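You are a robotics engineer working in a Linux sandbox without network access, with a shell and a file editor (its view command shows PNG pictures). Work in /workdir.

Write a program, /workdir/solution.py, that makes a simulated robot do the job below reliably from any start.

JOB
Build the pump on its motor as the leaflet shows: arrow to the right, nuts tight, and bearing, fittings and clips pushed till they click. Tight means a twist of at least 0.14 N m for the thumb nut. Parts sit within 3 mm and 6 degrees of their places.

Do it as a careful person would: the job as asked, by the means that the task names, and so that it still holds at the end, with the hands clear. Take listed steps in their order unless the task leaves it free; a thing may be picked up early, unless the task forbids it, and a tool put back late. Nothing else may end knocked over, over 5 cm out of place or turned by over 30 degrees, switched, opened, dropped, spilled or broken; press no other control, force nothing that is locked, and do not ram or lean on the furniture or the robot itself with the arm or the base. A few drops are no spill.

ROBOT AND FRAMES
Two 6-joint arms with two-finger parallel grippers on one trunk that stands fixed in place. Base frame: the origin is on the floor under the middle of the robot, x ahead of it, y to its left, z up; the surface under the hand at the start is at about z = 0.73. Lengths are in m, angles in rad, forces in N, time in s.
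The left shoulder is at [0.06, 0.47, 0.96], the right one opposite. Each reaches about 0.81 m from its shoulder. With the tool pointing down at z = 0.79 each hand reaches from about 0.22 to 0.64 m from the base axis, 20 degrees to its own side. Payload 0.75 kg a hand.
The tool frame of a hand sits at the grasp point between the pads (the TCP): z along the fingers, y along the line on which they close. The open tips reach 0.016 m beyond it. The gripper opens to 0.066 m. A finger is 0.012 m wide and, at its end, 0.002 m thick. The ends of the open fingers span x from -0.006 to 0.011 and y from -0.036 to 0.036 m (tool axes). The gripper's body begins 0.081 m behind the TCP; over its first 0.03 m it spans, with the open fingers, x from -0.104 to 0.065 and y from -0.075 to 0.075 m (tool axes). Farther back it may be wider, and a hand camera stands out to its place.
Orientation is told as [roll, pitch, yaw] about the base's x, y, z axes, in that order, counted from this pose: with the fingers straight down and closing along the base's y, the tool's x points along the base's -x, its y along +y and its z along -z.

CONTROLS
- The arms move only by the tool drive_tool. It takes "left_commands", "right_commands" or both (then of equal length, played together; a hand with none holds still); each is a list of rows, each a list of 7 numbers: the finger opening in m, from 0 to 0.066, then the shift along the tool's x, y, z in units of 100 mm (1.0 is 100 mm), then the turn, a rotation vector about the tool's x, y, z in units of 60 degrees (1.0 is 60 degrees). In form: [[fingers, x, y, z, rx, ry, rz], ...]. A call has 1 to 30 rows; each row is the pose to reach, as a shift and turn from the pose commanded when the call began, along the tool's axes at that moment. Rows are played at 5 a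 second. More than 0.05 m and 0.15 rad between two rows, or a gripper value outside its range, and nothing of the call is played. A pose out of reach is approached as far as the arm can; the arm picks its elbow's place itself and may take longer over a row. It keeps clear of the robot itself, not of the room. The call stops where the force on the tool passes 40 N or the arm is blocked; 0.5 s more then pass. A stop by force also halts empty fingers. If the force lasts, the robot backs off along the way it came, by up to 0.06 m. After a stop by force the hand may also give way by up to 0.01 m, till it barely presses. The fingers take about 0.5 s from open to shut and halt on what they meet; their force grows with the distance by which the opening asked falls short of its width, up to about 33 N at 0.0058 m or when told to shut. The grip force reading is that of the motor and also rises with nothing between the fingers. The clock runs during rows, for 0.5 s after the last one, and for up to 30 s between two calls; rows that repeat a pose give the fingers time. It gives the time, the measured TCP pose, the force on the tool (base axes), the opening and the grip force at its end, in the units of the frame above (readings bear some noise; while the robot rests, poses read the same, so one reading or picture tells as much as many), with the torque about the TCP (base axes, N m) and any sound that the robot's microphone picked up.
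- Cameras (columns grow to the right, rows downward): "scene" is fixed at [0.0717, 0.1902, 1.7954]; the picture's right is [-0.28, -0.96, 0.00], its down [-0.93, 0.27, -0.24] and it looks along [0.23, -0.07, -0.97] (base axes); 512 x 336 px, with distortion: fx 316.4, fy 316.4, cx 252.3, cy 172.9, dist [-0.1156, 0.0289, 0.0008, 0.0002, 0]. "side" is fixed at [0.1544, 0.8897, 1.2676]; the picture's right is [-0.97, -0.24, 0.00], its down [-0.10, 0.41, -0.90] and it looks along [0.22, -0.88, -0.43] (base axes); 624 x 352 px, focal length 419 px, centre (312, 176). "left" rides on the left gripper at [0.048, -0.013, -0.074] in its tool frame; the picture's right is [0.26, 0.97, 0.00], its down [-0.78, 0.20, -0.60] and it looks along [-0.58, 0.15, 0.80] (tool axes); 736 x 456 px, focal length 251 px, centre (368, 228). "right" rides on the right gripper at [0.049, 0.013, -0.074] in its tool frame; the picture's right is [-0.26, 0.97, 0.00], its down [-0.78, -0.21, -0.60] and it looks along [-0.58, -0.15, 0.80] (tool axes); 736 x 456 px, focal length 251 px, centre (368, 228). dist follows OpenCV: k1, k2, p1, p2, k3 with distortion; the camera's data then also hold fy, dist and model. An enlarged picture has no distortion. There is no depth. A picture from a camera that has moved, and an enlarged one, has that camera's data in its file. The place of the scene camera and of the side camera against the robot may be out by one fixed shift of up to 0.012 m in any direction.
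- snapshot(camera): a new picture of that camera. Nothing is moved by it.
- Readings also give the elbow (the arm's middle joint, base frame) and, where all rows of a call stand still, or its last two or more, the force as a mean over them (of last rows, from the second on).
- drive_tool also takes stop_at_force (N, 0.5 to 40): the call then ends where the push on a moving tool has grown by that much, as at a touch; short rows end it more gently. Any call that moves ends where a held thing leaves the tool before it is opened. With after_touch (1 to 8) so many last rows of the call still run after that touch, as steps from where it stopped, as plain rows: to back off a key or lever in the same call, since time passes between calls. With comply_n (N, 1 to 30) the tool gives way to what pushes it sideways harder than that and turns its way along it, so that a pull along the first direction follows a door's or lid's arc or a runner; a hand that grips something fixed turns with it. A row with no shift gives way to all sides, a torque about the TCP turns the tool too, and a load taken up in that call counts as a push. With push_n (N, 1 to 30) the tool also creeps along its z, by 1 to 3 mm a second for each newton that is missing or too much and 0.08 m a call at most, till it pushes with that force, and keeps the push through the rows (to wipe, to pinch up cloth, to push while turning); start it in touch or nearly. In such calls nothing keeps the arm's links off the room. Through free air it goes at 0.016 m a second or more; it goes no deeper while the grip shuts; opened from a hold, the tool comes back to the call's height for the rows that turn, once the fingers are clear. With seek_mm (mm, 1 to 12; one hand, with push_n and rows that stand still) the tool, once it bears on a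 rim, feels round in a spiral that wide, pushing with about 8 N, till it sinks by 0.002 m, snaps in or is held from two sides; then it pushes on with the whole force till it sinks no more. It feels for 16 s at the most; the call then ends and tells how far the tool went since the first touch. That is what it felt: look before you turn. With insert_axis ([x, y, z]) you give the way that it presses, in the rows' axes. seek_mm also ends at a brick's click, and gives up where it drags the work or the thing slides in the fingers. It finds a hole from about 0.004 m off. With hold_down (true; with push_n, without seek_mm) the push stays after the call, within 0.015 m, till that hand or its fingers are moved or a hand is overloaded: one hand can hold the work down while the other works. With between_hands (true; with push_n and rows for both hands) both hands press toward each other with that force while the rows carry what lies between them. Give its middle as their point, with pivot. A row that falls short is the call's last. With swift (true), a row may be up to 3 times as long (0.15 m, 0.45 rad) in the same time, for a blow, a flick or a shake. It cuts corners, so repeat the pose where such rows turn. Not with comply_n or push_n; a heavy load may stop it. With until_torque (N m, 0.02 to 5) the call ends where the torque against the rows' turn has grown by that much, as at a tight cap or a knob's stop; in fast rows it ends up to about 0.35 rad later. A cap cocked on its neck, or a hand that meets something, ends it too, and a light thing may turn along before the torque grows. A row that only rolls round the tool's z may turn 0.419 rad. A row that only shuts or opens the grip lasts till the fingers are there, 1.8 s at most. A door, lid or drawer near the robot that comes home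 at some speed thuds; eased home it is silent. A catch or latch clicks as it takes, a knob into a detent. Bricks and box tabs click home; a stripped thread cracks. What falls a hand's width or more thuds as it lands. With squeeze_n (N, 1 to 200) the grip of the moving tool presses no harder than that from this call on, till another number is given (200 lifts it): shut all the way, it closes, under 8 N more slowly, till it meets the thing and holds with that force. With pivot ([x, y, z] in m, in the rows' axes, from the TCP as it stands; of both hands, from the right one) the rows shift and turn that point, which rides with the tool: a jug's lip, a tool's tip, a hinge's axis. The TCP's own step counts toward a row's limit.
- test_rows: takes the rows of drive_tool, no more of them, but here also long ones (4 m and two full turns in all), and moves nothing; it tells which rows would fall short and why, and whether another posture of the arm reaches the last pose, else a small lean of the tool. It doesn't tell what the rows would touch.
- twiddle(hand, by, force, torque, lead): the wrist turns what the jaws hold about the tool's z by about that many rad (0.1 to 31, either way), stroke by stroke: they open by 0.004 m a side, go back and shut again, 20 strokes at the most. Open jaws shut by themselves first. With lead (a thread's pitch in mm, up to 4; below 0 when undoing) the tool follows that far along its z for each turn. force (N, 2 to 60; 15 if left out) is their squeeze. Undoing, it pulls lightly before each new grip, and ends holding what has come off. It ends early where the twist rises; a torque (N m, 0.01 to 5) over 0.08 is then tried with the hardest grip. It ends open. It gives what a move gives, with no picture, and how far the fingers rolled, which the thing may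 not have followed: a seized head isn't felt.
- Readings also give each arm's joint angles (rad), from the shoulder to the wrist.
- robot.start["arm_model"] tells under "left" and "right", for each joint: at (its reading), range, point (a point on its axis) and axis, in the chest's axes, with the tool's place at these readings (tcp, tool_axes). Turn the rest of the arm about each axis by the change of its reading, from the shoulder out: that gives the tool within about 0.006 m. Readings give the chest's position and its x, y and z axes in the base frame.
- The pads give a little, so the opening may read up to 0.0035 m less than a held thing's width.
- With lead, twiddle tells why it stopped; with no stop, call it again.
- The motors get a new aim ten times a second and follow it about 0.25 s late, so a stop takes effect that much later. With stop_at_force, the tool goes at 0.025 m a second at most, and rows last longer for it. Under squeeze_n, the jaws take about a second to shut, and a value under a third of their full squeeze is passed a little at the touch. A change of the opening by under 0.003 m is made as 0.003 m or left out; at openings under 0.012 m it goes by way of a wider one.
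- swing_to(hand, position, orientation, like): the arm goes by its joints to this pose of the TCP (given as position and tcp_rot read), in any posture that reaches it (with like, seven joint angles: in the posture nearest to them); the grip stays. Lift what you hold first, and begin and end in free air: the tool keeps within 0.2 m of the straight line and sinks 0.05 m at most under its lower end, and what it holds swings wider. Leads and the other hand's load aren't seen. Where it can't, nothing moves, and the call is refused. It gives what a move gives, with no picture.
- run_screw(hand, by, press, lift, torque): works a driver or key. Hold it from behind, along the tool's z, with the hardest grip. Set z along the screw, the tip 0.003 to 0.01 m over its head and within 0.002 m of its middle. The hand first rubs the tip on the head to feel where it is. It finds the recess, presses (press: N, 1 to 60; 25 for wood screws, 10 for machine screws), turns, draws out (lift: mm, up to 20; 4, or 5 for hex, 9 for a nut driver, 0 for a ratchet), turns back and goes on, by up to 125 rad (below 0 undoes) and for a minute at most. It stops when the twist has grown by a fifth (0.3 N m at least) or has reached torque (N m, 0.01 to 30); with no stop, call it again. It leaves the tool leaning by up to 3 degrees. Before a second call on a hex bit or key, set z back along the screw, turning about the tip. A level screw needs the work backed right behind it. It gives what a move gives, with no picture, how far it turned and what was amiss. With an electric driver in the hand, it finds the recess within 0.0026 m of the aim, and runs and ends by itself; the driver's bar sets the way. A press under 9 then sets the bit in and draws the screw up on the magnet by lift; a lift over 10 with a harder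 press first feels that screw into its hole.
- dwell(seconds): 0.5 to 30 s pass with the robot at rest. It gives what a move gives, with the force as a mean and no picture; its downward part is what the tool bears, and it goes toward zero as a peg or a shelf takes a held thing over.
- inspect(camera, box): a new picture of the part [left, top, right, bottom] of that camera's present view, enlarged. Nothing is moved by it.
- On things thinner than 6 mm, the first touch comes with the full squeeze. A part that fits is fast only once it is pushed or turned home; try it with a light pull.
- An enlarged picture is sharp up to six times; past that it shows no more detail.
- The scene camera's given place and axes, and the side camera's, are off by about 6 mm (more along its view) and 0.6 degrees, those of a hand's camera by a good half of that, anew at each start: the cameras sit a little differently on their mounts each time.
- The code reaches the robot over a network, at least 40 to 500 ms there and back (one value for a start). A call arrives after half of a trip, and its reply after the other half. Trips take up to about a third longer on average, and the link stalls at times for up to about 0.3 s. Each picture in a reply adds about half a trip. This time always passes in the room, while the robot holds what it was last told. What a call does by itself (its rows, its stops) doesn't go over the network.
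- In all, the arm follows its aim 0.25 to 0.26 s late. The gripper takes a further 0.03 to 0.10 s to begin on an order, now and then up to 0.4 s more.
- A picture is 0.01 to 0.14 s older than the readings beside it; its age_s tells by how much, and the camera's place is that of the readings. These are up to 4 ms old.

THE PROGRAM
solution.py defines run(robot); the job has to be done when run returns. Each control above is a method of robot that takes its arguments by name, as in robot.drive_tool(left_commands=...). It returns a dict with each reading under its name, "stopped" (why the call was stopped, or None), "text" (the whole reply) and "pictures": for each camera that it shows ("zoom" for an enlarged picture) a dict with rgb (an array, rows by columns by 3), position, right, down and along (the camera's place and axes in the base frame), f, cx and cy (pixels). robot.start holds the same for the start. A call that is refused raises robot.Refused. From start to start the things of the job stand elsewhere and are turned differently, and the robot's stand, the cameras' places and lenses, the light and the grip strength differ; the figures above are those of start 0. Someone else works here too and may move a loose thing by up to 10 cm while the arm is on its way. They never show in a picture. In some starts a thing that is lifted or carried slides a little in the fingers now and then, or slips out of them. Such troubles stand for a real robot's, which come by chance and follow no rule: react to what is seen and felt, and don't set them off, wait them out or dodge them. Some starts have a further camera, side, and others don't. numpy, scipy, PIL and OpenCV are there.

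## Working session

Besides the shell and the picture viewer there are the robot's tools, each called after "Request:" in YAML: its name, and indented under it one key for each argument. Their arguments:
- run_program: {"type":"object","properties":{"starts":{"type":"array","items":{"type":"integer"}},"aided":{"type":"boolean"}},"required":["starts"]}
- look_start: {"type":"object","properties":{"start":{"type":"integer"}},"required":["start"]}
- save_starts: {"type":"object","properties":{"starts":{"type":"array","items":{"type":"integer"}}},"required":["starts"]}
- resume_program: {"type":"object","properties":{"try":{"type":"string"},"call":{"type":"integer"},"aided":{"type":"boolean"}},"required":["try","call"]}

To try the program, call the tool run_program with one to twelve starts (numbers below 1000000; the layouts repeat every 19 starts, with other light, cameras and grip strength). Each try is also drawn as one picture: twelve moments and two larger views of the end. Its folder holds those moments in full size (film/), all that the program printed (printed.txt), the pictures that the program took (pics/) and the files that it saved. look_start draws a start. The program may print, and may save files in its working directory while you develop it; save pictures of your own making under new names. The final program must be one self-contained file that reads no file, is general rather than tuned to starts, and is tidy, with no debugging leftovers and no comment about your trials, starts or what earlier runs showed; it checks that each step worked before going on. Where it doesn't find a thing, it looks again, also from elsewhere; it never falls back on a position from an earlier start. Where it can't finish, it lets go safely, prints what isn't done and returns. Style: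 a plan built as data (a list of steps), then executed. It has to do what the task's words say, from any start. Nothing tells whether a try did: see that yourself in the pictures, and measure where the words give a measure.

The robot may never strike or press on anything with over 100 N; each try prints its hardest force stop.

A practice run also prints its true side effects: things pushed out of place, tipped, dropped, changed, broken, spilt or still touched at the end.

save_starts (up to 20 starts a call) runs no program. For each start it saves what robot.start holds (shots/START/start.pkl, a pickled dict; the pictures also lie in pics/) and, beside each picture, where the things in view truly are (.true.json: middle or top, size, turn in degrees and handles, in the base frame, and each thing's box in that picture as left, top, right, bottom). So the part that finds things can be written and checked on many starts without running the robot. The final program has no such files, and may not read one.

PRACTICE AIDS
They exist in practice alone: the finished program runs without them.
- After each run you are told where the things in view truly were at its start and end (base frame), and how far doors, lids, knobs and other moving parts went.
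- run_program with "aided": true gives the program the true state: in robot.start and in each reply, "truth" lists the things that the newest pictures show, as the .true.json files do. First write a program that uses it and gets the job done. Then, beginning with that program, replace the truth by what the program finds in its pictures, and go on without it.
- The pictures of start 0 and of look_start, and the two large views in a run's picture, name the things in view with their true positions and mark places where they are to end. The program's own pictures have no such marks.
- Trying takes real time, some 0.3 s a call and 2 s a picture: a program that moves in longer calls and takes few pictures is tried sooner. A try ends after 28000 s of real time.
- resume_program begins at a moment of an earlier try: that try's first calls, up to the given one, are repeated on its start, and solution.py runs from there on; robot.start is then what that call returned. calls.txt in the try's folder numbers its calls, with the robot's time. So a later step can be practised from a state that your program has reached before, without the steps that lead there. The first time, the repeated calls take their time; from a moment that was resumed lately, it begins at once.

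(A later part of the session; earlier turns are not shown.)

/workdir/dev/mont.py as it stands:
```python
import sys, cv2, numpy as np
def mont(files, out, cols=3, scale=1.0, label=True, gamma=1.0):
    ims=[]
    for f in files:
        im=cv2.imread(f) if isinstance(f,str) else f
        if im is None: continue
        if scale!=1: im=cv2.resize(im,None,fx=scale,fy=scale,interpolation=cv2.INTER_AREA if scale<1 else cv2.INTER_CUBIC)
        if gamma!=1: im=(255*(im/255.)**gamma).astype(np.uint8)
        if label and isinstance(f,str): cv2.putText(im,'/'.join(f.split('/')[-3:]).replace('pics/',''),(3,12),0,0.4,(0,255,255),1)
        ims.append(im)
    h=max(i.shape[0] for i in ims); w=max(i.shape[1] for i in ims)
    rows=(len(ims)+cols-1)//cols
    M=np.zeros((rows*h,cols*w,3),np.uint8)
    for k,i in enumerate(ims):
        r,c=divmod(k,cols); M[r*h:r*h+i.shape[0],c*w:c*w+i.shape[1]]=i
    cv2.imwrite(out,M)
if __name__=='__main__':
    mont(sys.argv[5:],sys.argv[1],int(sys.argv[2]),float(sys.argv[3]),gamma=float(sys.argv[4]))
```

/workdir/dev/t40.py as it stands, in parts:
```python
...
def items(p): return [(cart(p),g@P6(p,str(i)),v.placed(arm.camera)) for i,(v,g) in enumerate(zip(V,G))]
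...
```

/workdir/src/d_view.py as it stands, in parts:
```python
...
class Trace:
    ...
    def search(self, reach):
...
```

Request:
run_program:
  starts: [20,21,22,23,24,25,26,27]
  aided: true

```text
start 20: the program ran to its end; ended at 148 s after 88 calls; force stops 0; side effects: none; picture: runs/045_start20/film.png
truly, at the start (base frame, m): bearing housing middle [0.434, 0.031, 0.741], turned -17.0 degrees; pump diaphragm middle [0.464, 0.152, 0.735], turned -12.0 degrees; valve plate middle [0.564, 0.182, 0.736], turned -2.0 degrees; valve cartridge middle [0.392, 0.136, 0.736], turned 79.0 degrees; valve cartridge middle [0.501, -0.02, 0.739], turned -156.0 degrees; valve cartridge middle [0.532, 0.083, 0.739], turned -114.0 degrees; valve cartridge middle [0.285, -0.061, 0.739], turned -119.0 degrees; pump cover middle [0.296, 0.026, 0.745], turned 119.0 degrees; drive bearing middle [0.194, 0.088, 0.737], turned -93.0 degrees; thumb nut middle [0.388, -0.226, 0.737], turned -54.0 degrees; thumb nut middle [0.53, -0.204, 0.737], turned -176.0 degrees; thumb nut middle [0.479, -0.282, 0.737], turned -39.0 degrees; port fitting middle [0.465, 0.268, 0.742], turned 57.0 degrees; port clip middle [0.562, -0.321, 0.737], turned 16.0 degrees; port fitting middle [0.32, -0.326, 0.742], turned 79.0 degrees; port clip middle [0.414, -0.462, 0.737], turned 134.0 degrees
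truly, at the end (base frame, m): bearing housing middle [0.434, 0.031, 0.741], turned -17.0 degrees; pump diaphragm middle [0.464, 0.152, 0.735], turned -12.0 degrees; valve plate middle [0.564, 0.182, 0.736], turned -2.0 degrees; valve cartridge middle [0.392, 0.136, 0.736], turned 79.0 degrees; valve cartridge middle [0.501, -0.02, 0.739], turned -156.0 degrees; valve cartridge middle [0.532, 0.083, 0.739], turned -114.0 degrees; valve cartridge middle [0.285, -0.061, 0.739], turned -119.0 degrees; pump cover middle [0.296, 0.026, 0.745], turned 119.0 degrees; drive bearing middle [0.194, 0.088, 0.737], turned -93.0 degrees; thumb nut middle [0.388, -0.226, 0.737], turned -54.0 degrees; thumb nut middle [0.23, -0.19, 0.737], turned 71.0 degrees; thumb nut middle [0.53, -0.204, 0.737], turned -176.0 degrees; thumb nut middle [0.479, -0.282, 0.737], turned -39.0 degrees; port fitting middle [0.465, 0.268, 0.742], turned 57.0 degrees; port clip middle [0.562, -0.321, 0.737], turned 16.0 degrees; port fitting middle [0.32, -0.326, 0.742], turned 79.0 degrees

start 21: the program ran to its end; ended at 166 s after 90 calls; force stops 0; side effects: none; picture: runs/045_start21/film.png
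truly, at the start (base frame, m): bearing housing middle [0.539, 0.272, 0.741], turned 15.0 degrees; pump diaphragm middle [0.596, 0.185, 0.735], turned -14.0 degrees; valve plate middle [0.334, 0.124, 0.736], turned 28.0 degrees; valve cartridge middle [0.302, 0.295, 0.739], turned -126.0 degrees; valve cartridge middle [0.383, 0.25, 0.739], turned 74.0 degrees; valve cartridge middle [0.637, 0.387, 0.739], turned 116.0 degrees; valve cartridge middle [0.612, 0.266, 0.739], turned -159.0 degrees; pump cover middle [0.449, -0.28, 0.745], turned 4.0 degrees; drive bearing middle [0.452, 0.323, 0.737], turned 17.0 degrees; thumb nut middle [0.336, 0.019, 0.737], turned 69.0 degrees; thumb nut middle [0.284, 0.038, 0.737], turned 15.0 degrees; thumb nut middle [0.503, -0.036, 0.737], turned 71.0 degrees; thumb nut middle [0.398, -0.041, 0.737], turned 16.0 degrees; port fitting middle [0.409, 0.529, 0.742], turned 108.0 degrees; port clip middle [0.569, -0.013, 0.737], turned -76.0 degrees; port fitting middle [0.335, -0.13, 0.742], turned 72.0 degrees
truly, at the end (base frame, m): bearing housing middle [0.539, 0.272, 0.741], turned 15.0 degrees; pump diaphragm middle [0.596, 0.185, 0.735], turned -14.0 degrees; valve plate middle [0.334, 0.124, 0.736], turned 28.0 degrees; valve cartridge middle [0.302, 0.295, 0.739], turned -126.0 degrees; valve cartridge middle [0.383, 0.25, 0.739], turned 74.0 degrees; valve cartridge middle [0.637, 0.387, 0.739], turned 116.0 degrees; valve cartridge middle [0.612, 0.266, 0.739], turned -159.0 degrees; pump cover middle [0.449, -0.28, 0.745], turned 4.0 degrees; drive bearing middle [0.452, 0.323, 0.737], turned 17.0 degrees; thumb nut middle [0.336, 0.019, 0.737], turned 69.0 degrees; thumb nut middle [0.284, 0.038, 0.737], turned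 15.0 degrees; thumb nut middle [0.503, -0.036, 0.737], turned 71.0 degrees; thumb nut middle [0.398, -0.041, 0.737], turned 16.0 degrees; port fitting middle [0.409, 0.529, 0.742], turned 108.0 degrees; port clip middle [0.569, -0.013, 0.737], turned -76.0 degrees; port fitting middle [0.335, -0.13, 0.742], turned 72.0 degrees

start 22: the program ran to its end; ended at 165 s after 88 calls; force stops 0; side effects: none; picture: runs/045_start22/film.png
truly, at the start (base frame, m): bearing housing middle [0.276, 0.059, 0.741], turned -29.0 degrees; pump diaphragm middle [0.246, 0.406, 0.735], turned 89.0 degrees; valve plate middle [0.252, 0.193, 0.736], turned 110.0 degrees; valve cartridge middle [0.328, 0.303, 0.736], turned -1.0 degrees; valve cartridge middle [0.575, 0.226, 0.739], turned 130.0 degrees; valve cartridge middle [0.454, 0.161, 0.739], turned -148.0 degrees; valve cartridge middle [0.579, 0.324, 0.739], turned 105.0 degrees; pump cover middle [0.401, -0.389, 0.745], turned 2.0 degrees; drive bearing middle [0.365, 0.119, 0.737], turned -46.0 degrees; thumb nut middle [0.274, -0.086, 0.737], turned 96.0 degrees; thumb nut middle [0.281, -0.135, 0.737], turned -159.0 degrees; thumb nut middle [0.439, -0.119, 0.737], turned 174.0 degrees; thumb nut middle [0.491, -0.264, 0.737], turned -3.0 degrees; port fitting middle [0.315, 0.363, 0.742], turned 71.0 degrees; port clip middle [0.499, -0.183, 0.737], turned -5.0 degrees; port fitting middle [0.37, -0.232, 0.742], turned 82.0 degrees
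truly, at the end (base frame, m): bearing housing middle [0.276, 0.059, 0.741], turned -29.0 degrees; pump diaphragm middle [0.246, 0.406, 0.735], turned 89.0 degrees; valve plate middle [0.252, 0.193, 0.736], turned 110.0 degrees; valve cartridge middle [0.328, 0.303, 0.736], turned -1.0 degrees; valve cartridge middle [0.575, 0.226, 0.739], turned 130.0 degrees; valve cartridge middle [0.454, 0.161, 0.739], turned -148.0 degrees; valve cartridge middle [0.579, 0.324, 0.739], turned 105.0 degrees; pump cover middle [0.401, -0.389, 0.745], turned 2.0 degrees; drive bearing middle [0.365, 0.119, 0.737], turned -46.0 degrees; thumb nut middle [0.274, -0.086, 0.737], turned 96.0 degrees; thumb nut middle [0.281, -0.135, 0.737], turned -159.0 degrees; thumb nut middle [0.439, -0.119, 0.737], turned 174.0 degrees; thumb nut middle [0.491, -0.264, 0.737], turned -3.0 degrees; port fitting middle [0.315, 0.363, 0.742], turned 71.0 degrees; port clip middle [0.499, -0.183, 0.737], turned -5.0 degrees; port fitting middle [0.37, -0.232, 0.742], turned 82.0 degrees

start 23: the program ran to its end; ended at 135 s after 84 calls; force stops 0; side effects: none; picture: runs/045_start23/film.png
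truly, at the start (base frame, m): bearing housing middle [0.342, -0.119, 0.741], turned 2.0 degrees; pump diaphragm middle [0.64, 0.094, 0.735], turned 116.0 degrees; valve plate middle [0.312, 0.301, 0.736], turned -9.0 degrees; valve cartridge middle [0.329, 0.112, 0.739], turned 136.0 degrees; valve cartridge middle [0.441, 0.159, 0.739], turned -33.0 degrees; valve cartridge middle [0.429, 0.127, 0.739], turned 125.0 degrees; valve cartridge middle [0.524, 0.309, 0.739], turned -94.0 degrees; pump cover middle [0.354, -0.006, 0.745], turned 90.0 degrees; drive bearing middle [0.419, 0.035, 0.737], turned 3.0 degrees; thumb nut middle [0.555, -0.116, 0.737], turned -78.0 degrees; thumb nut middle [0.473, -0.258, 0.737], turned -101.0 degrees; thumb nut middle [0.468, -0.112, 0.737], turned -173.0 degrees; thumb nut middle [0.6, -0.127, 0.737], turned -61.0 degrees; port fitting middle [0.385, 0.41, 0.742], turned 109.0 degrees; port clip middle [0.534, -0.193, 0.737], turned 86.0 degrees; port fitting middle [0.42, -0.183, 0.742], turned 119.0 degrees
truly, at the end (base frame, m): bearing housing middle [0.342, -0.119, 0.741], turned 2.0 degrees; pump diaphragm middle [0.64, 0.094, 0.735], turned 116.0 degrees; valve plate middle [0.312, 0.301, 0.736], turned -9.0 degrees; valve cartridge middle [0.329, 0.112, 0.739], turned 136.0 degrees; valve cartridge middle [0.441, 0.159, 0.739], turned -33.0 degrees; valve cartridge middle [0.429, 0.127, 0.739], turned 125.0 degrees; valve cartridge middle [0.524, 0.309, 0.739], turned -94.0 degrees; pump cover middle [0.354, -0.006, 0.745], turned 90.0 degrees; drive bearing middle [0.419, 0.035, 0.737], turned 3.0 degrees; thumb nut middle [0.555, -0.116, 0.737], turned -78.0 degrees; thumb nut middle [0.473, -0.258, 0.737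], turned -101.0 degrees; thumb nut middle [0.468, -0.112, 0.737], turned -173.0 degrees; thumb nut middle [0.6, -0.127, 0.737], turned -61.0 degrees; port fitting middle [0.385, 0.41, 0.742], turned 109.0 degrees; port clip middle [0.534, -0.193, 0.737], turned 86.0 degrees; port fitting middle [0.42, -0.183, 0.742], turned 119.0 degrees

start 24: the program ran to its end; ended at 173 s after 92 calls; force stops 0; side effects: none; picture: runs/045_start24/film.png
truly, at the start (base frame, m): bearing housing middle [0.285, 0.38, 0.741], turned -14.0 degrees; pump diaphragm middle [0.314, 0.044, 0.735], turned 166.0 degrees; valve plate middle [0.607, 0.133, 0.736], turned -86.0 degrees; valve cartridge middle [0.468, 0.347, 0.739], turned 52.0 degrees; valve cartridge middle [0.497, 0.143, 0.739], turned -22.0 degrees; valve cartridge middle [0.343, 0.212, 0.739], turned -1.0 degrees; valve cartridge middle [0.428, 0.421, 0.739], turned 10.0 degrees; pump cover middle [0.561, 0.048, 0.745], turned -13.0 degrees; drive bearing middle [0.289, 0.119, 0.737], turned 114.0 degrees; thumb nut middle [0.287, -0.124, 0.737], turned -166.0 degrees; thumb nut middle [0.292, -0.32, 0.737], turned 64.0 degrees; thumb nut middle [0.339, -0.136, 0.737], turned -6.0 degrees; thumb nut middle [0.294, -0.171, 0.737], turned 174.0 degrees; port fitting middle [0.415, 0.349, 0.742], turned 95.0 degrees; port clip middle [0.389, -0.25, 0.737], turned -134.0 degrees; port fitting middle [0.39, -0.323, 0.742], turned 70.0 degrees
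truly, at the end (base frame, m): bearing housing middle [0.285, 0.38, 0.741], turned -14.0 degrees; pump diaphragm middle [0.314, 0.044, 0.735], turned 166.0 degrees; valve plate middle [0.607, 0.133, 0.736], turned -86.0 degrees; valve cartridge middle [0.468, 0.347, 0.739], turned 52.0 degrees; valve cartridge middle [0.497, 0.143, 0.739], turned -22.0 degrees; valve cartridge middle [0.428, 0.421, 0.739], turned 10.0 degrees; pump cover middle [0.561, 0.048, 0.745], turned -13.0 degrees; drive bearing middle [0.289, 0.119, 0.737], turned 114.0 degrees; thumb nut middle [0.287, -0.124, 0.737], turned -166.0 degrees; thumb nut middle [0.292, -0.32, 0.737], turned 64.0 degrees; thumb nut middle [0.339, -0.136, 0.737], turned -6.0 degrees; thumb nut middle [0.294, -0.171, 0.737], turned 174.0 degrees; port fitting middle [0.415, 0.349, 0.742], turned 95.0 degrees; port clip middle [0.389, -0.25, 0.737], turned -134.0 degrees; port fitting middle [0.39, -0.323, 0.742], turned 70.0 degrees; port clip middle [0.506, -0.388, 0.737], turned -11.0 degrees

start 25: the program ran to its end; ended at 141 s after 88 calls; force stops 0; side effects: none; picture: runs/045_start25/film.png
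truly, at the start (base frame, m): bearing housing middle [0.336, -0.113, 0.741], turned 159.0 degrees; pump diaphragm middle [0.345, 0.049, 0.735], turned 90.0 degrees; valve plate middle [0.483, 0.112, 0.736], turned -68.0 degrees; valve cartridge middle [0.662, 0.193, 0.739], turned -158.0 degrees; valve cartridge middle [0.609, 0.107, 0.739], turned 55.0 degrees; valve cartridge middle [0.591, -0.036, 0.739], turned 107.0 degrees; valve cartridge middle [0.257, 0.039, 0.739], turned -29.0 degrees; pump cover middle [0.573, -0.305, 0.745], turned -123.0 degrees; drive bearing middle [0.268, 0.162, 0.737], turned 43.0 degrees; thumb nut middle [0.355, -0.246, 0.737], turned 124.0 degrees; thumb nut middle [0.393, -0.192, 0.737], turned 102.0 degrees; thumb nut middle [0.541, -0.207, 0.737], turned -91.0 degrees; thumb nut middle [0.5, -0.241, 0.737], turned -64.0 degrees; port fitting middle [0.378, 0.364, 0.742], turned 94.0 degrees; port clip middle [0.503, -0.296, 0.737], turned -88.0 degrees; port fitting middle [0.338, -0.345, 0.742], turned 82.0 degrees
truly, at the end (base frame, m): bearing housing middle [0.336, -0.113, 0.741], turned 159.0 degrees; pump diaphragm middle [0.345, 0.049, 0.735], turned 90.0 degrees; valve plate middle [0.483, 0.112, 0.736], turned -68.0 degrees; valve cartridge middle [0.609, 0.107, 0.739], turned 55.0 degrees; valve cartridge middle [0.591, -0.036, 0.739], turned 107.0 degrees; valve cartridge middle [0.257, 0.039, 0.739], turned -29.0 degrees; pump cover middle [0.573, -0.305, 0.745], turned -123.0 degrees; drive bearing middle [0.268, 0.162, 0.737], turned 43.0 degrees; thumb nut middle [0.355, -0.246, 0.737], turned 124.0 degrees; thumb nut middle [0.393, -0.192, 0.737], turned 102.0 degrees; thumb nut middle [0.541, -0.207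, 0.737], turned -91.0 degrees; thumb nut middle [0.5, -0.241, 0.737], turned -64.0 degrees; port fitting middle [0.378, 0.364, 0.742], turned 94.0 degrees; port clip middle [0.503, -0.296, 0.737], turned -88.0 degrees; port fitting middle [0.338, -0.345, 0.742], turned 82.0 degrees; port clip middle [0.455, -0.402, 0.737], turned 80.0 degrees

start 26: the program ran to its end; ended at 151 s after 87 calls; force stops 0; side effects: none; picture: runs/045_start26/film.png
truly, at the start (base frame, m): bearing housing middle [0.449, 0.073, 0.741], turned -39.0 degrees; pump diaphragm middle [0.542, -0.221, 0.735], turned 122.0 degrees; valve plate middle [0.568, -0.038, 0.736], turned -142.0 degrees; valve cartridge middle [0.36, 0.033, 0.739], turned 147.0 degrees; valve cartridge middle [0.307, -0.159, 0.739], turned 118.0 degrees; valve cartridge middle [0.24, 0.167, 0.739], turned 9.0 degrees; valve cartridge middle [0.517, 0.224, 0.739], turned -78.0 degrees; pump cover middle [0.285, -0.491, 0.745], turned -159.0 degrees; drive bearing middle [0.276, 0.047, 0.737], turned -91.0 degrees; thumb nut middle [0.246, -0.218, 0.737], turned -112.0 degrees; thumb nut middle [0.279, -0.321, 0.737], turned -130.0 degrees; thumb nut middle [0.303, -0.214, 0.737], turned 7.0 degrees; thumb nut middle [0.451, -0.249, 0.737], turned 8.0 degrees; port fitting middle [0.256, 0.226, 0.742], turned 89.0 degrees; port clip middle [0.381, -0.203, 0.737], turned 133.0 degrees; port fitting middle [0.338, -0.338, 0.742], turned 88.0 degrees
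truly, at the end (base frame, m): bearing housing middle [0.449, 0.073, 0.741], turned -39.0 degrees; pump diaphragm middle [0.542, -0.221, 0.735], turned 122.0 degrees; valve plate middle [0.568, -0.038, 0.736], turned -142.0 degrees; valve cartridge middle [0.36, 0.033, 0.739], turned 147.0 degrees; valve cartridge middle [0.307, -0.159, 0.739], turned 118.0 degrees; valve cartridge middle [0.24, 0.167, 0.739], turned 9.0 degrees; valve cartridge middle [0.517, 0.224, 0.739], turned -78.0 degrees; pump cover middle [0.285, -0.491, 0.745], turned -159.0 degrees; drive bearing middle [0.276, 0.047, 0.737], turned -91.0 degrees; thumb nut middle [0.246, -0.218, 0.737], turned -112.0 degrees; thumb nut middle [0.279, -0.321, 0.737], turned -130.0 degrees; thumb nut middle [0.303, -0.214, 0.737], turned 7.0 degrees; thumb nut middle [0.451, -0.249, 0.737], turned 8.0 degrees; port fitting middle [0.256, 0.226, 0.742], turned 89.0 degrees; port clip middle [0.381, -0.203, 0.737], turned 133.0 degrees; port fitting middle [0.338, -0.338, 0.742], turned 88.0 degrees

start 27: the program ran to its end; ended at 184 s after 84 calls; force stops 0; side effects: none; picture: runs/045_start27/film.png
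truly, at the start (base frame, m): bearing housing middle [0.502, 0.211, 0.741], turned -85.0 degrees; pump diaphragm middle [0.601, 0.399, 0.735], turned 150.0 degrees; valve plate middle [0.463, 0.605, 0.736], turned -119.0 degrees; valve cartridge middle [0.229, 0.205, 0.739], turned -25.0 degrees; valve cartridge middle [0.324, 0.195, 0.739], turned -153.0 degrees; valve cartridge middle [0.226, 0.069, 0.739], turned -95.0 degrees; valve cartridge middle [0.383, 0.206, 0.739], turned 11.0 degrees; pump cover middle [0.518, -0.034, 0.745], turned 111.0 degrees; drive bearing middle [0.292, 0.145, 0.737], turned -131.0 degrees; thumb nut middle [0.245, -0.001, 0.737], turned -39.0 degrees; thumb nut middle [0.32, 0.02, 0.737], turned 64.0 degrees; thumb nut middle [0.505, 0.035, 0.737], turned 164.0 degrees; thumb nut middle [0.438, -0.012, 0.737], turned 136.0 degrees; port fitting middle [0.434, 0.5, 0.742], turned 73.0 degrees; port clip middle [0.345, -0.115, 0.737], turned 164.0 degrees; port fitting middle [0.404, -0.213, 0.742], turned 53.0 degrees
truly, at the end (base frame, m): bearing housing middle [0.502, 0.211, 0.741], turned -85.0 degrees; pump diaphragm middle [0.601, 0.399, 0.735], turned 150.0 degrees; valve plate middle [0.463, 0.605, 0.736], turned -119.0 degrees; valve cartridge middle [0.229, 0.205, 0.739], turned -25.0 degrees; valve cartridge middle [0.324, 0.195, 0.739], turned -153.0 degrees; valve cartridge middle [0.226, 0.069, 0.739], turned -95.0 degrees; valve cartridge middle [0.383, 0.206, 0.739], turned 11.0 degrees; pump cover middle [0.518, -0.034, 0.745], turned 111.0 degrees; drive bearing middle [0.292, 0.145, 0.737], turned -131.0 degrees; thumb nut middle [0.245, -0.001, 0.737], turned -39.0 degrees; thumb nut middle [0.32,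 0.02, 0.737], turned 64.0 degrees; thumb nut middle [0.505, 0.035, 0.737], turned 164.0 degrees; thumb nut middle [0.438, -0.012, 0.737], turned 136.0 degrees; port fitting middle [0.434, 0.5, 0.742], turned 73.0 degrees; port clip middle [0.345, -0.115, 0.737], turned 164.0 degrees; port fitting middle [0.404, -0.213, 0.742], turned 53.0 degrees
```

```bash
cd /workdir; for s in 20 21 22 23 24 25 26 27; do echo "== $s: $(grep -c '\] ok ' runs/045_start$s/out.txt) ok"; grep 'MISSING\|WRONG\|EXTRA\|SETBACK\|leaflet' runs/045_start$s/out.txt | cut -c1-120 | sed 's/  */ /g'; done
```

```text
== 20: 15 ok
[45 65s] leaflet [ 638.85 -198.07 7. ] 79.58523525390774
[88 132s] MISSING drive bearing [0.19 0.09 0.74]
[88 132s] EXTRA holder [330.49 139.62 734.81]
[88 132s] EXTRA clip [ 412.04 -476.39 734.09]
== 21: 15 ok
[45 73s] leaflet [683.29 196.31 -1. ] 91.49669659230858
[90 146s] WRONG bearing housing valve plate [ 0.9 -3.66 6.5 ] 0 1
[90 146s] EXTRA clip [ 249.37 -125.21 737.19]
[90 146s] EXTRA holder [394.85 418.29 731.93]
== 22: 16 ok
[45 74s] leaflet [636.05 78.99 -9. ] 125.77758225798607
[88 143s] EXTRA clip [ 483.94 -316.54 736.04]
[88 143s] EXTRA holder [368.02 236.75 735.92]
== 23: 16 ok
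[45 61s] leaflet [721.7 -44.28 4. ] 121.27330641448498
[84 121s] EXTRA holder [445.53 275.59 733.29]
[84 121s] EXTRA clip [ 458.7 -358.24 732.66]
== 24: 16 ok
[45 70s] leaflet [685.54 56.18 7. ] 132.0970801115036
[92 150s] EXTRA clip [ 507.1 -389. 735.26]
[92 150s] EXTRA holder [400.12 193.48 737.87]
== 25: 16 ok
[45 63s] leaflet [692.9 -37.49 3. ] 74.8231198489666
[88 132s] EXTRA clip [ 457.47 -403.64 734.15]
[88 132s] EXTRA holder [385.3 222.84 740.17]
== 26: 16 ok
[45 66s] leaflet [644.65 39.08 -1. ] 128.44996710121632
[87 132s] EXTRA holder [344.84 170.91 734.93]
[87 132s] EXTRA clip [ 325.43 -267.9 733.19]
== 27: 16 ok
[45 77s] leaflet [634.34 41.49 6. ] 128.97577503696084
[84 144s] EXTRA holder [341.78 370.78 732.41]
```

```bash
cd /workdir; grep -A2 'patch \[ *\(5[345]\)[0-9]\.[0-9]* *2[678][0-9]' runs/045_start21/out.txt | cut -c1-200; grep -A1 'patch \[ *\(1[789]\|20\)[0-9]\.[0-9]* ' runs/045_start20/out.txt | cut -c1-200; grep 'patch' runs/045_start27/out.txt | grep -i "clip\|\[\]" | cut -c1-150 | awk '$NF!="[]" || $7>400' | head -20; cd runs; python3 ../dev/mont.py ../dev/m.png 4 0.45 1.0 045_start20/fits/*scan* 045_start27/fits/*scan*
```

```text
[51 85s] patch [557.84 286.49 738.  ] 969 [-0.14  0.22] ['valve plate', 'fitting']
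[52 86s]      [('valve plate', 0.43), ('fitting', 0.2)]
[52 86s] valve_plate 21 s=0.51 z=3.4 n=277 [539.95 268.37 741.5 ]
[64 110s] patch [ 341.85 -108.99  738.  ] 1347 [-0.38  0.58] ['clip', 'clip', 'clip', 'clip']
[66 114s] patch [ 439.34 -548.81  738.  ] 79 [-0.01 -0.08] []
[81 140s] patch [608.58 229.41 738.  ] 200 [-0.1   0.15] []
```

View /workdir/dev/m.png

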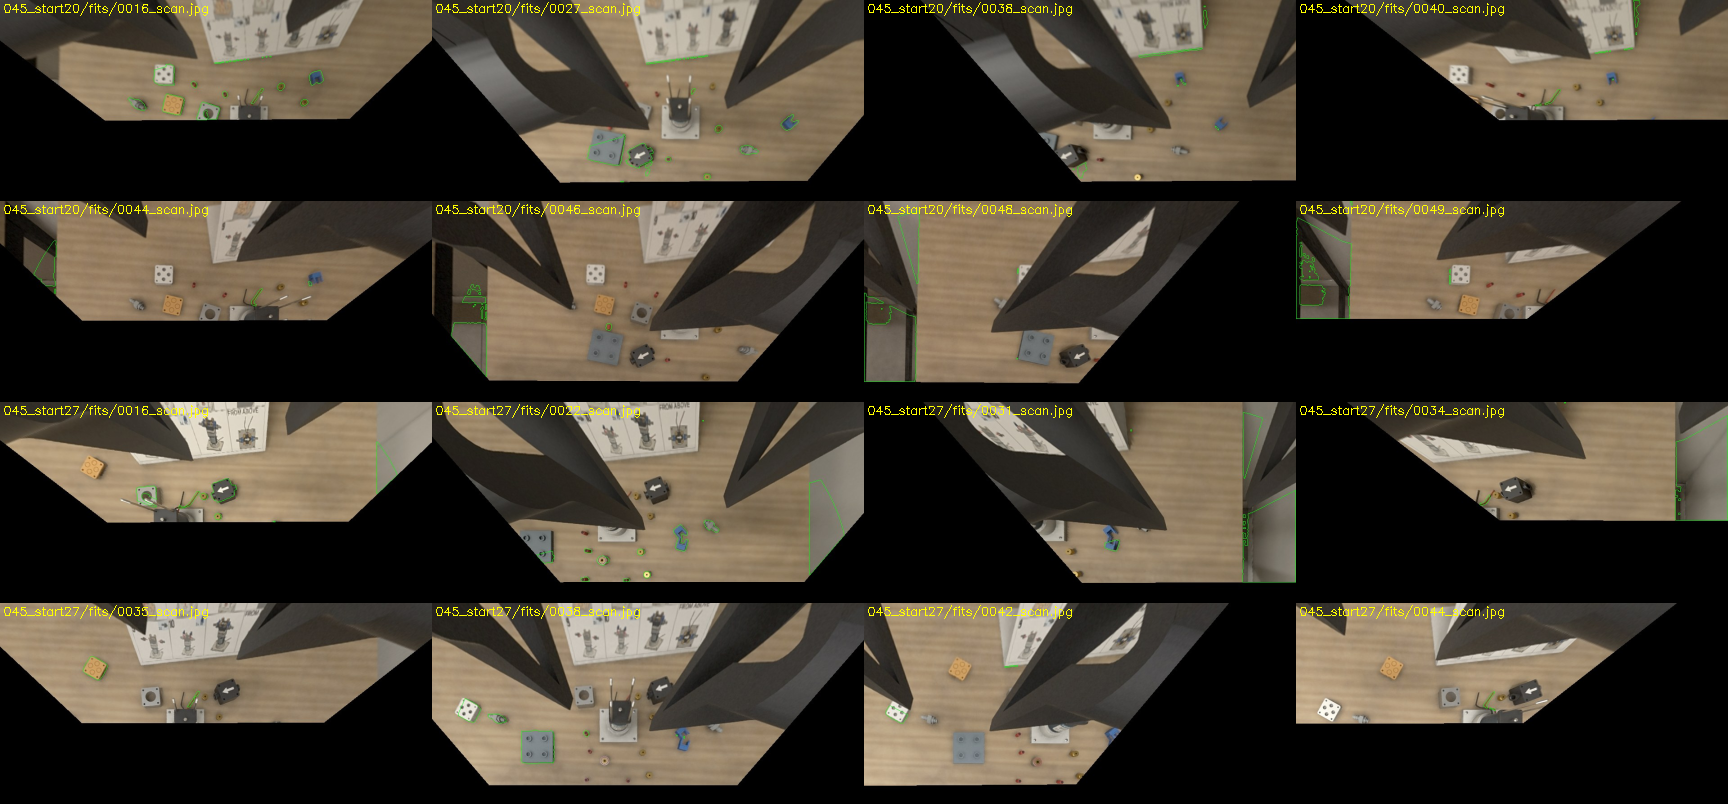

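```bash
cd /workdir; python3 - <<'EOF'
import re,glob,collections
D=collections.defaultdict(list); rej=[]
for f in glob.glob('runs/045*/out.txt')+glob.glob('runs/044*/out.txt'):
    for l in open(f):
        m=re.search(r"\]\s+(\[\('.*)",l)
        if m:
            v=sorted(eval(m.group(1)),key=lambda x:-x[1])
            if v[0][1]>.42: D[v[0][0]].append((v[0][1],v[1][1] if len(v)>1 else 0))
            else: rej.append(v[0])
for k,v in D.items():
    v.sort(); print(k,len(v),[a for a,b in v[:9]],'med',v[len(v)//2][0],'closest runner-up',sorted(round(a-b,2) for a,b in v)[:5])
print(len(rej),sorted(rej,key=lambda x:-x[1])[:14])
EOF
grep -A1 'patch \[ *3[0-9][0-9]\.[0-9]* *-\(9\|1[0-3]\)[0-9]\.' runs/045_start27/out.txt | cut -c1-160
```

```text
cover 10 [0.75, 0.77, 0.78, 0.78, 0.79, 0.79, 0.81, 0.82, 0.83] med 0.79 closest runner-up [0.17, 0.19, 0.2, 0.2, 0.24]
valve plate 11 [0.43, 0.82, 0.82, 0.83, 0.86, 0.89, 0.89, 0.9, 0.9] med 0.89 closest runner-up [0.21, 0.23, 0.29, 0.3, 0.3]
clip 20 [0.66, 0.67, 0.71, 0.73, 0.74, 0.74, 0.74, 0.74, 0.75] med 0.76 closest runner-up [0.31, 0.32, 0.32, 0.33, 0.35]
thumb nut 40 [0.71, 0.73, 0.74, 0.76, 0.76, 0.76, 0.76, 0.76, 0.77] med 0.79 closest runner-up [0.32, 0.32, 0.33, 0.34, 0.34]
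cartridge 42 [0.64, 0.67, 0.67, 0.68, 0.68, 0.7, 0.7, 0.7, 0.71] med 0.75 closest runner-up [0.0, 0.0, 0.01, 0.01, 0.01]
bearing housing 9 [0.73, 0.76, 0.77, 0.77, 0.81, 0.85, 0.87, 0.91, 0.93] med 0.81 closest runner-up [0.2, 0.24, 0.26, 0.3, 0.3]
holder 10 [0.56, 0.57, 0.6, 0.63, 0.7, 0.73, 0.73, 0.74, 0.76] med 0.73 closest runner-up [0.26, 0.32, 0.33, 0.36, 0.44]
diaphragm 10 [0.89, 0.9, 0.92, 0.92, 0.93, 0.94, 0.94, 0.95, 0.95] med 0.94 closest runner-up [0.89, 0.9, 0.92, 0.92, 0.93]
fitting 20 [0.52, 0.65, 0.66, 0.67, 0.68, 0.69, 0.7, 0.71, 0.72] med 0.73 closest runner-up [0.41, 0.5, 0.53, 0.53, 0.54]
bearing 10 [0.82, 0.84, 0.84, 0.85, 0.87, 0.88, 0.89, 0.9, 0.9] med 0.88 closest runner-up [0.32, 0.33, 0.33, 0.36, 0.37]
111 [('holder', 0.35), ('holder', 0.35), ('thumb nut', 0.32), ('valve plate', 0.32), ('valve plate', 0.3), ('cartridge', 0.3), ('cartridge', 0.3), ('valve plate', 0.3), ('cartridge', 0.29), ('holder', 0.29), ('valve plate', 0.28), ('bearing', 0.27), ('cartridge', 0.26), ('cartridge', 0.26)]
[54 94s] patch [ 366.04 -110.3   738.  ] 3313 [-0.41  0.59] ['holder']
[55 96s]      [('holder', 0.12)]
--
[64 110s] patch [ 341.85 -108.99  738.  ] 1347 [-0.38  0.58] ['clip', 'clip', 'clip', 'clip']
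[65 112s]      [('clip', 0.83), ('clip', 0.4), ('clip', 0.51), ('clip', 0.33)]
```

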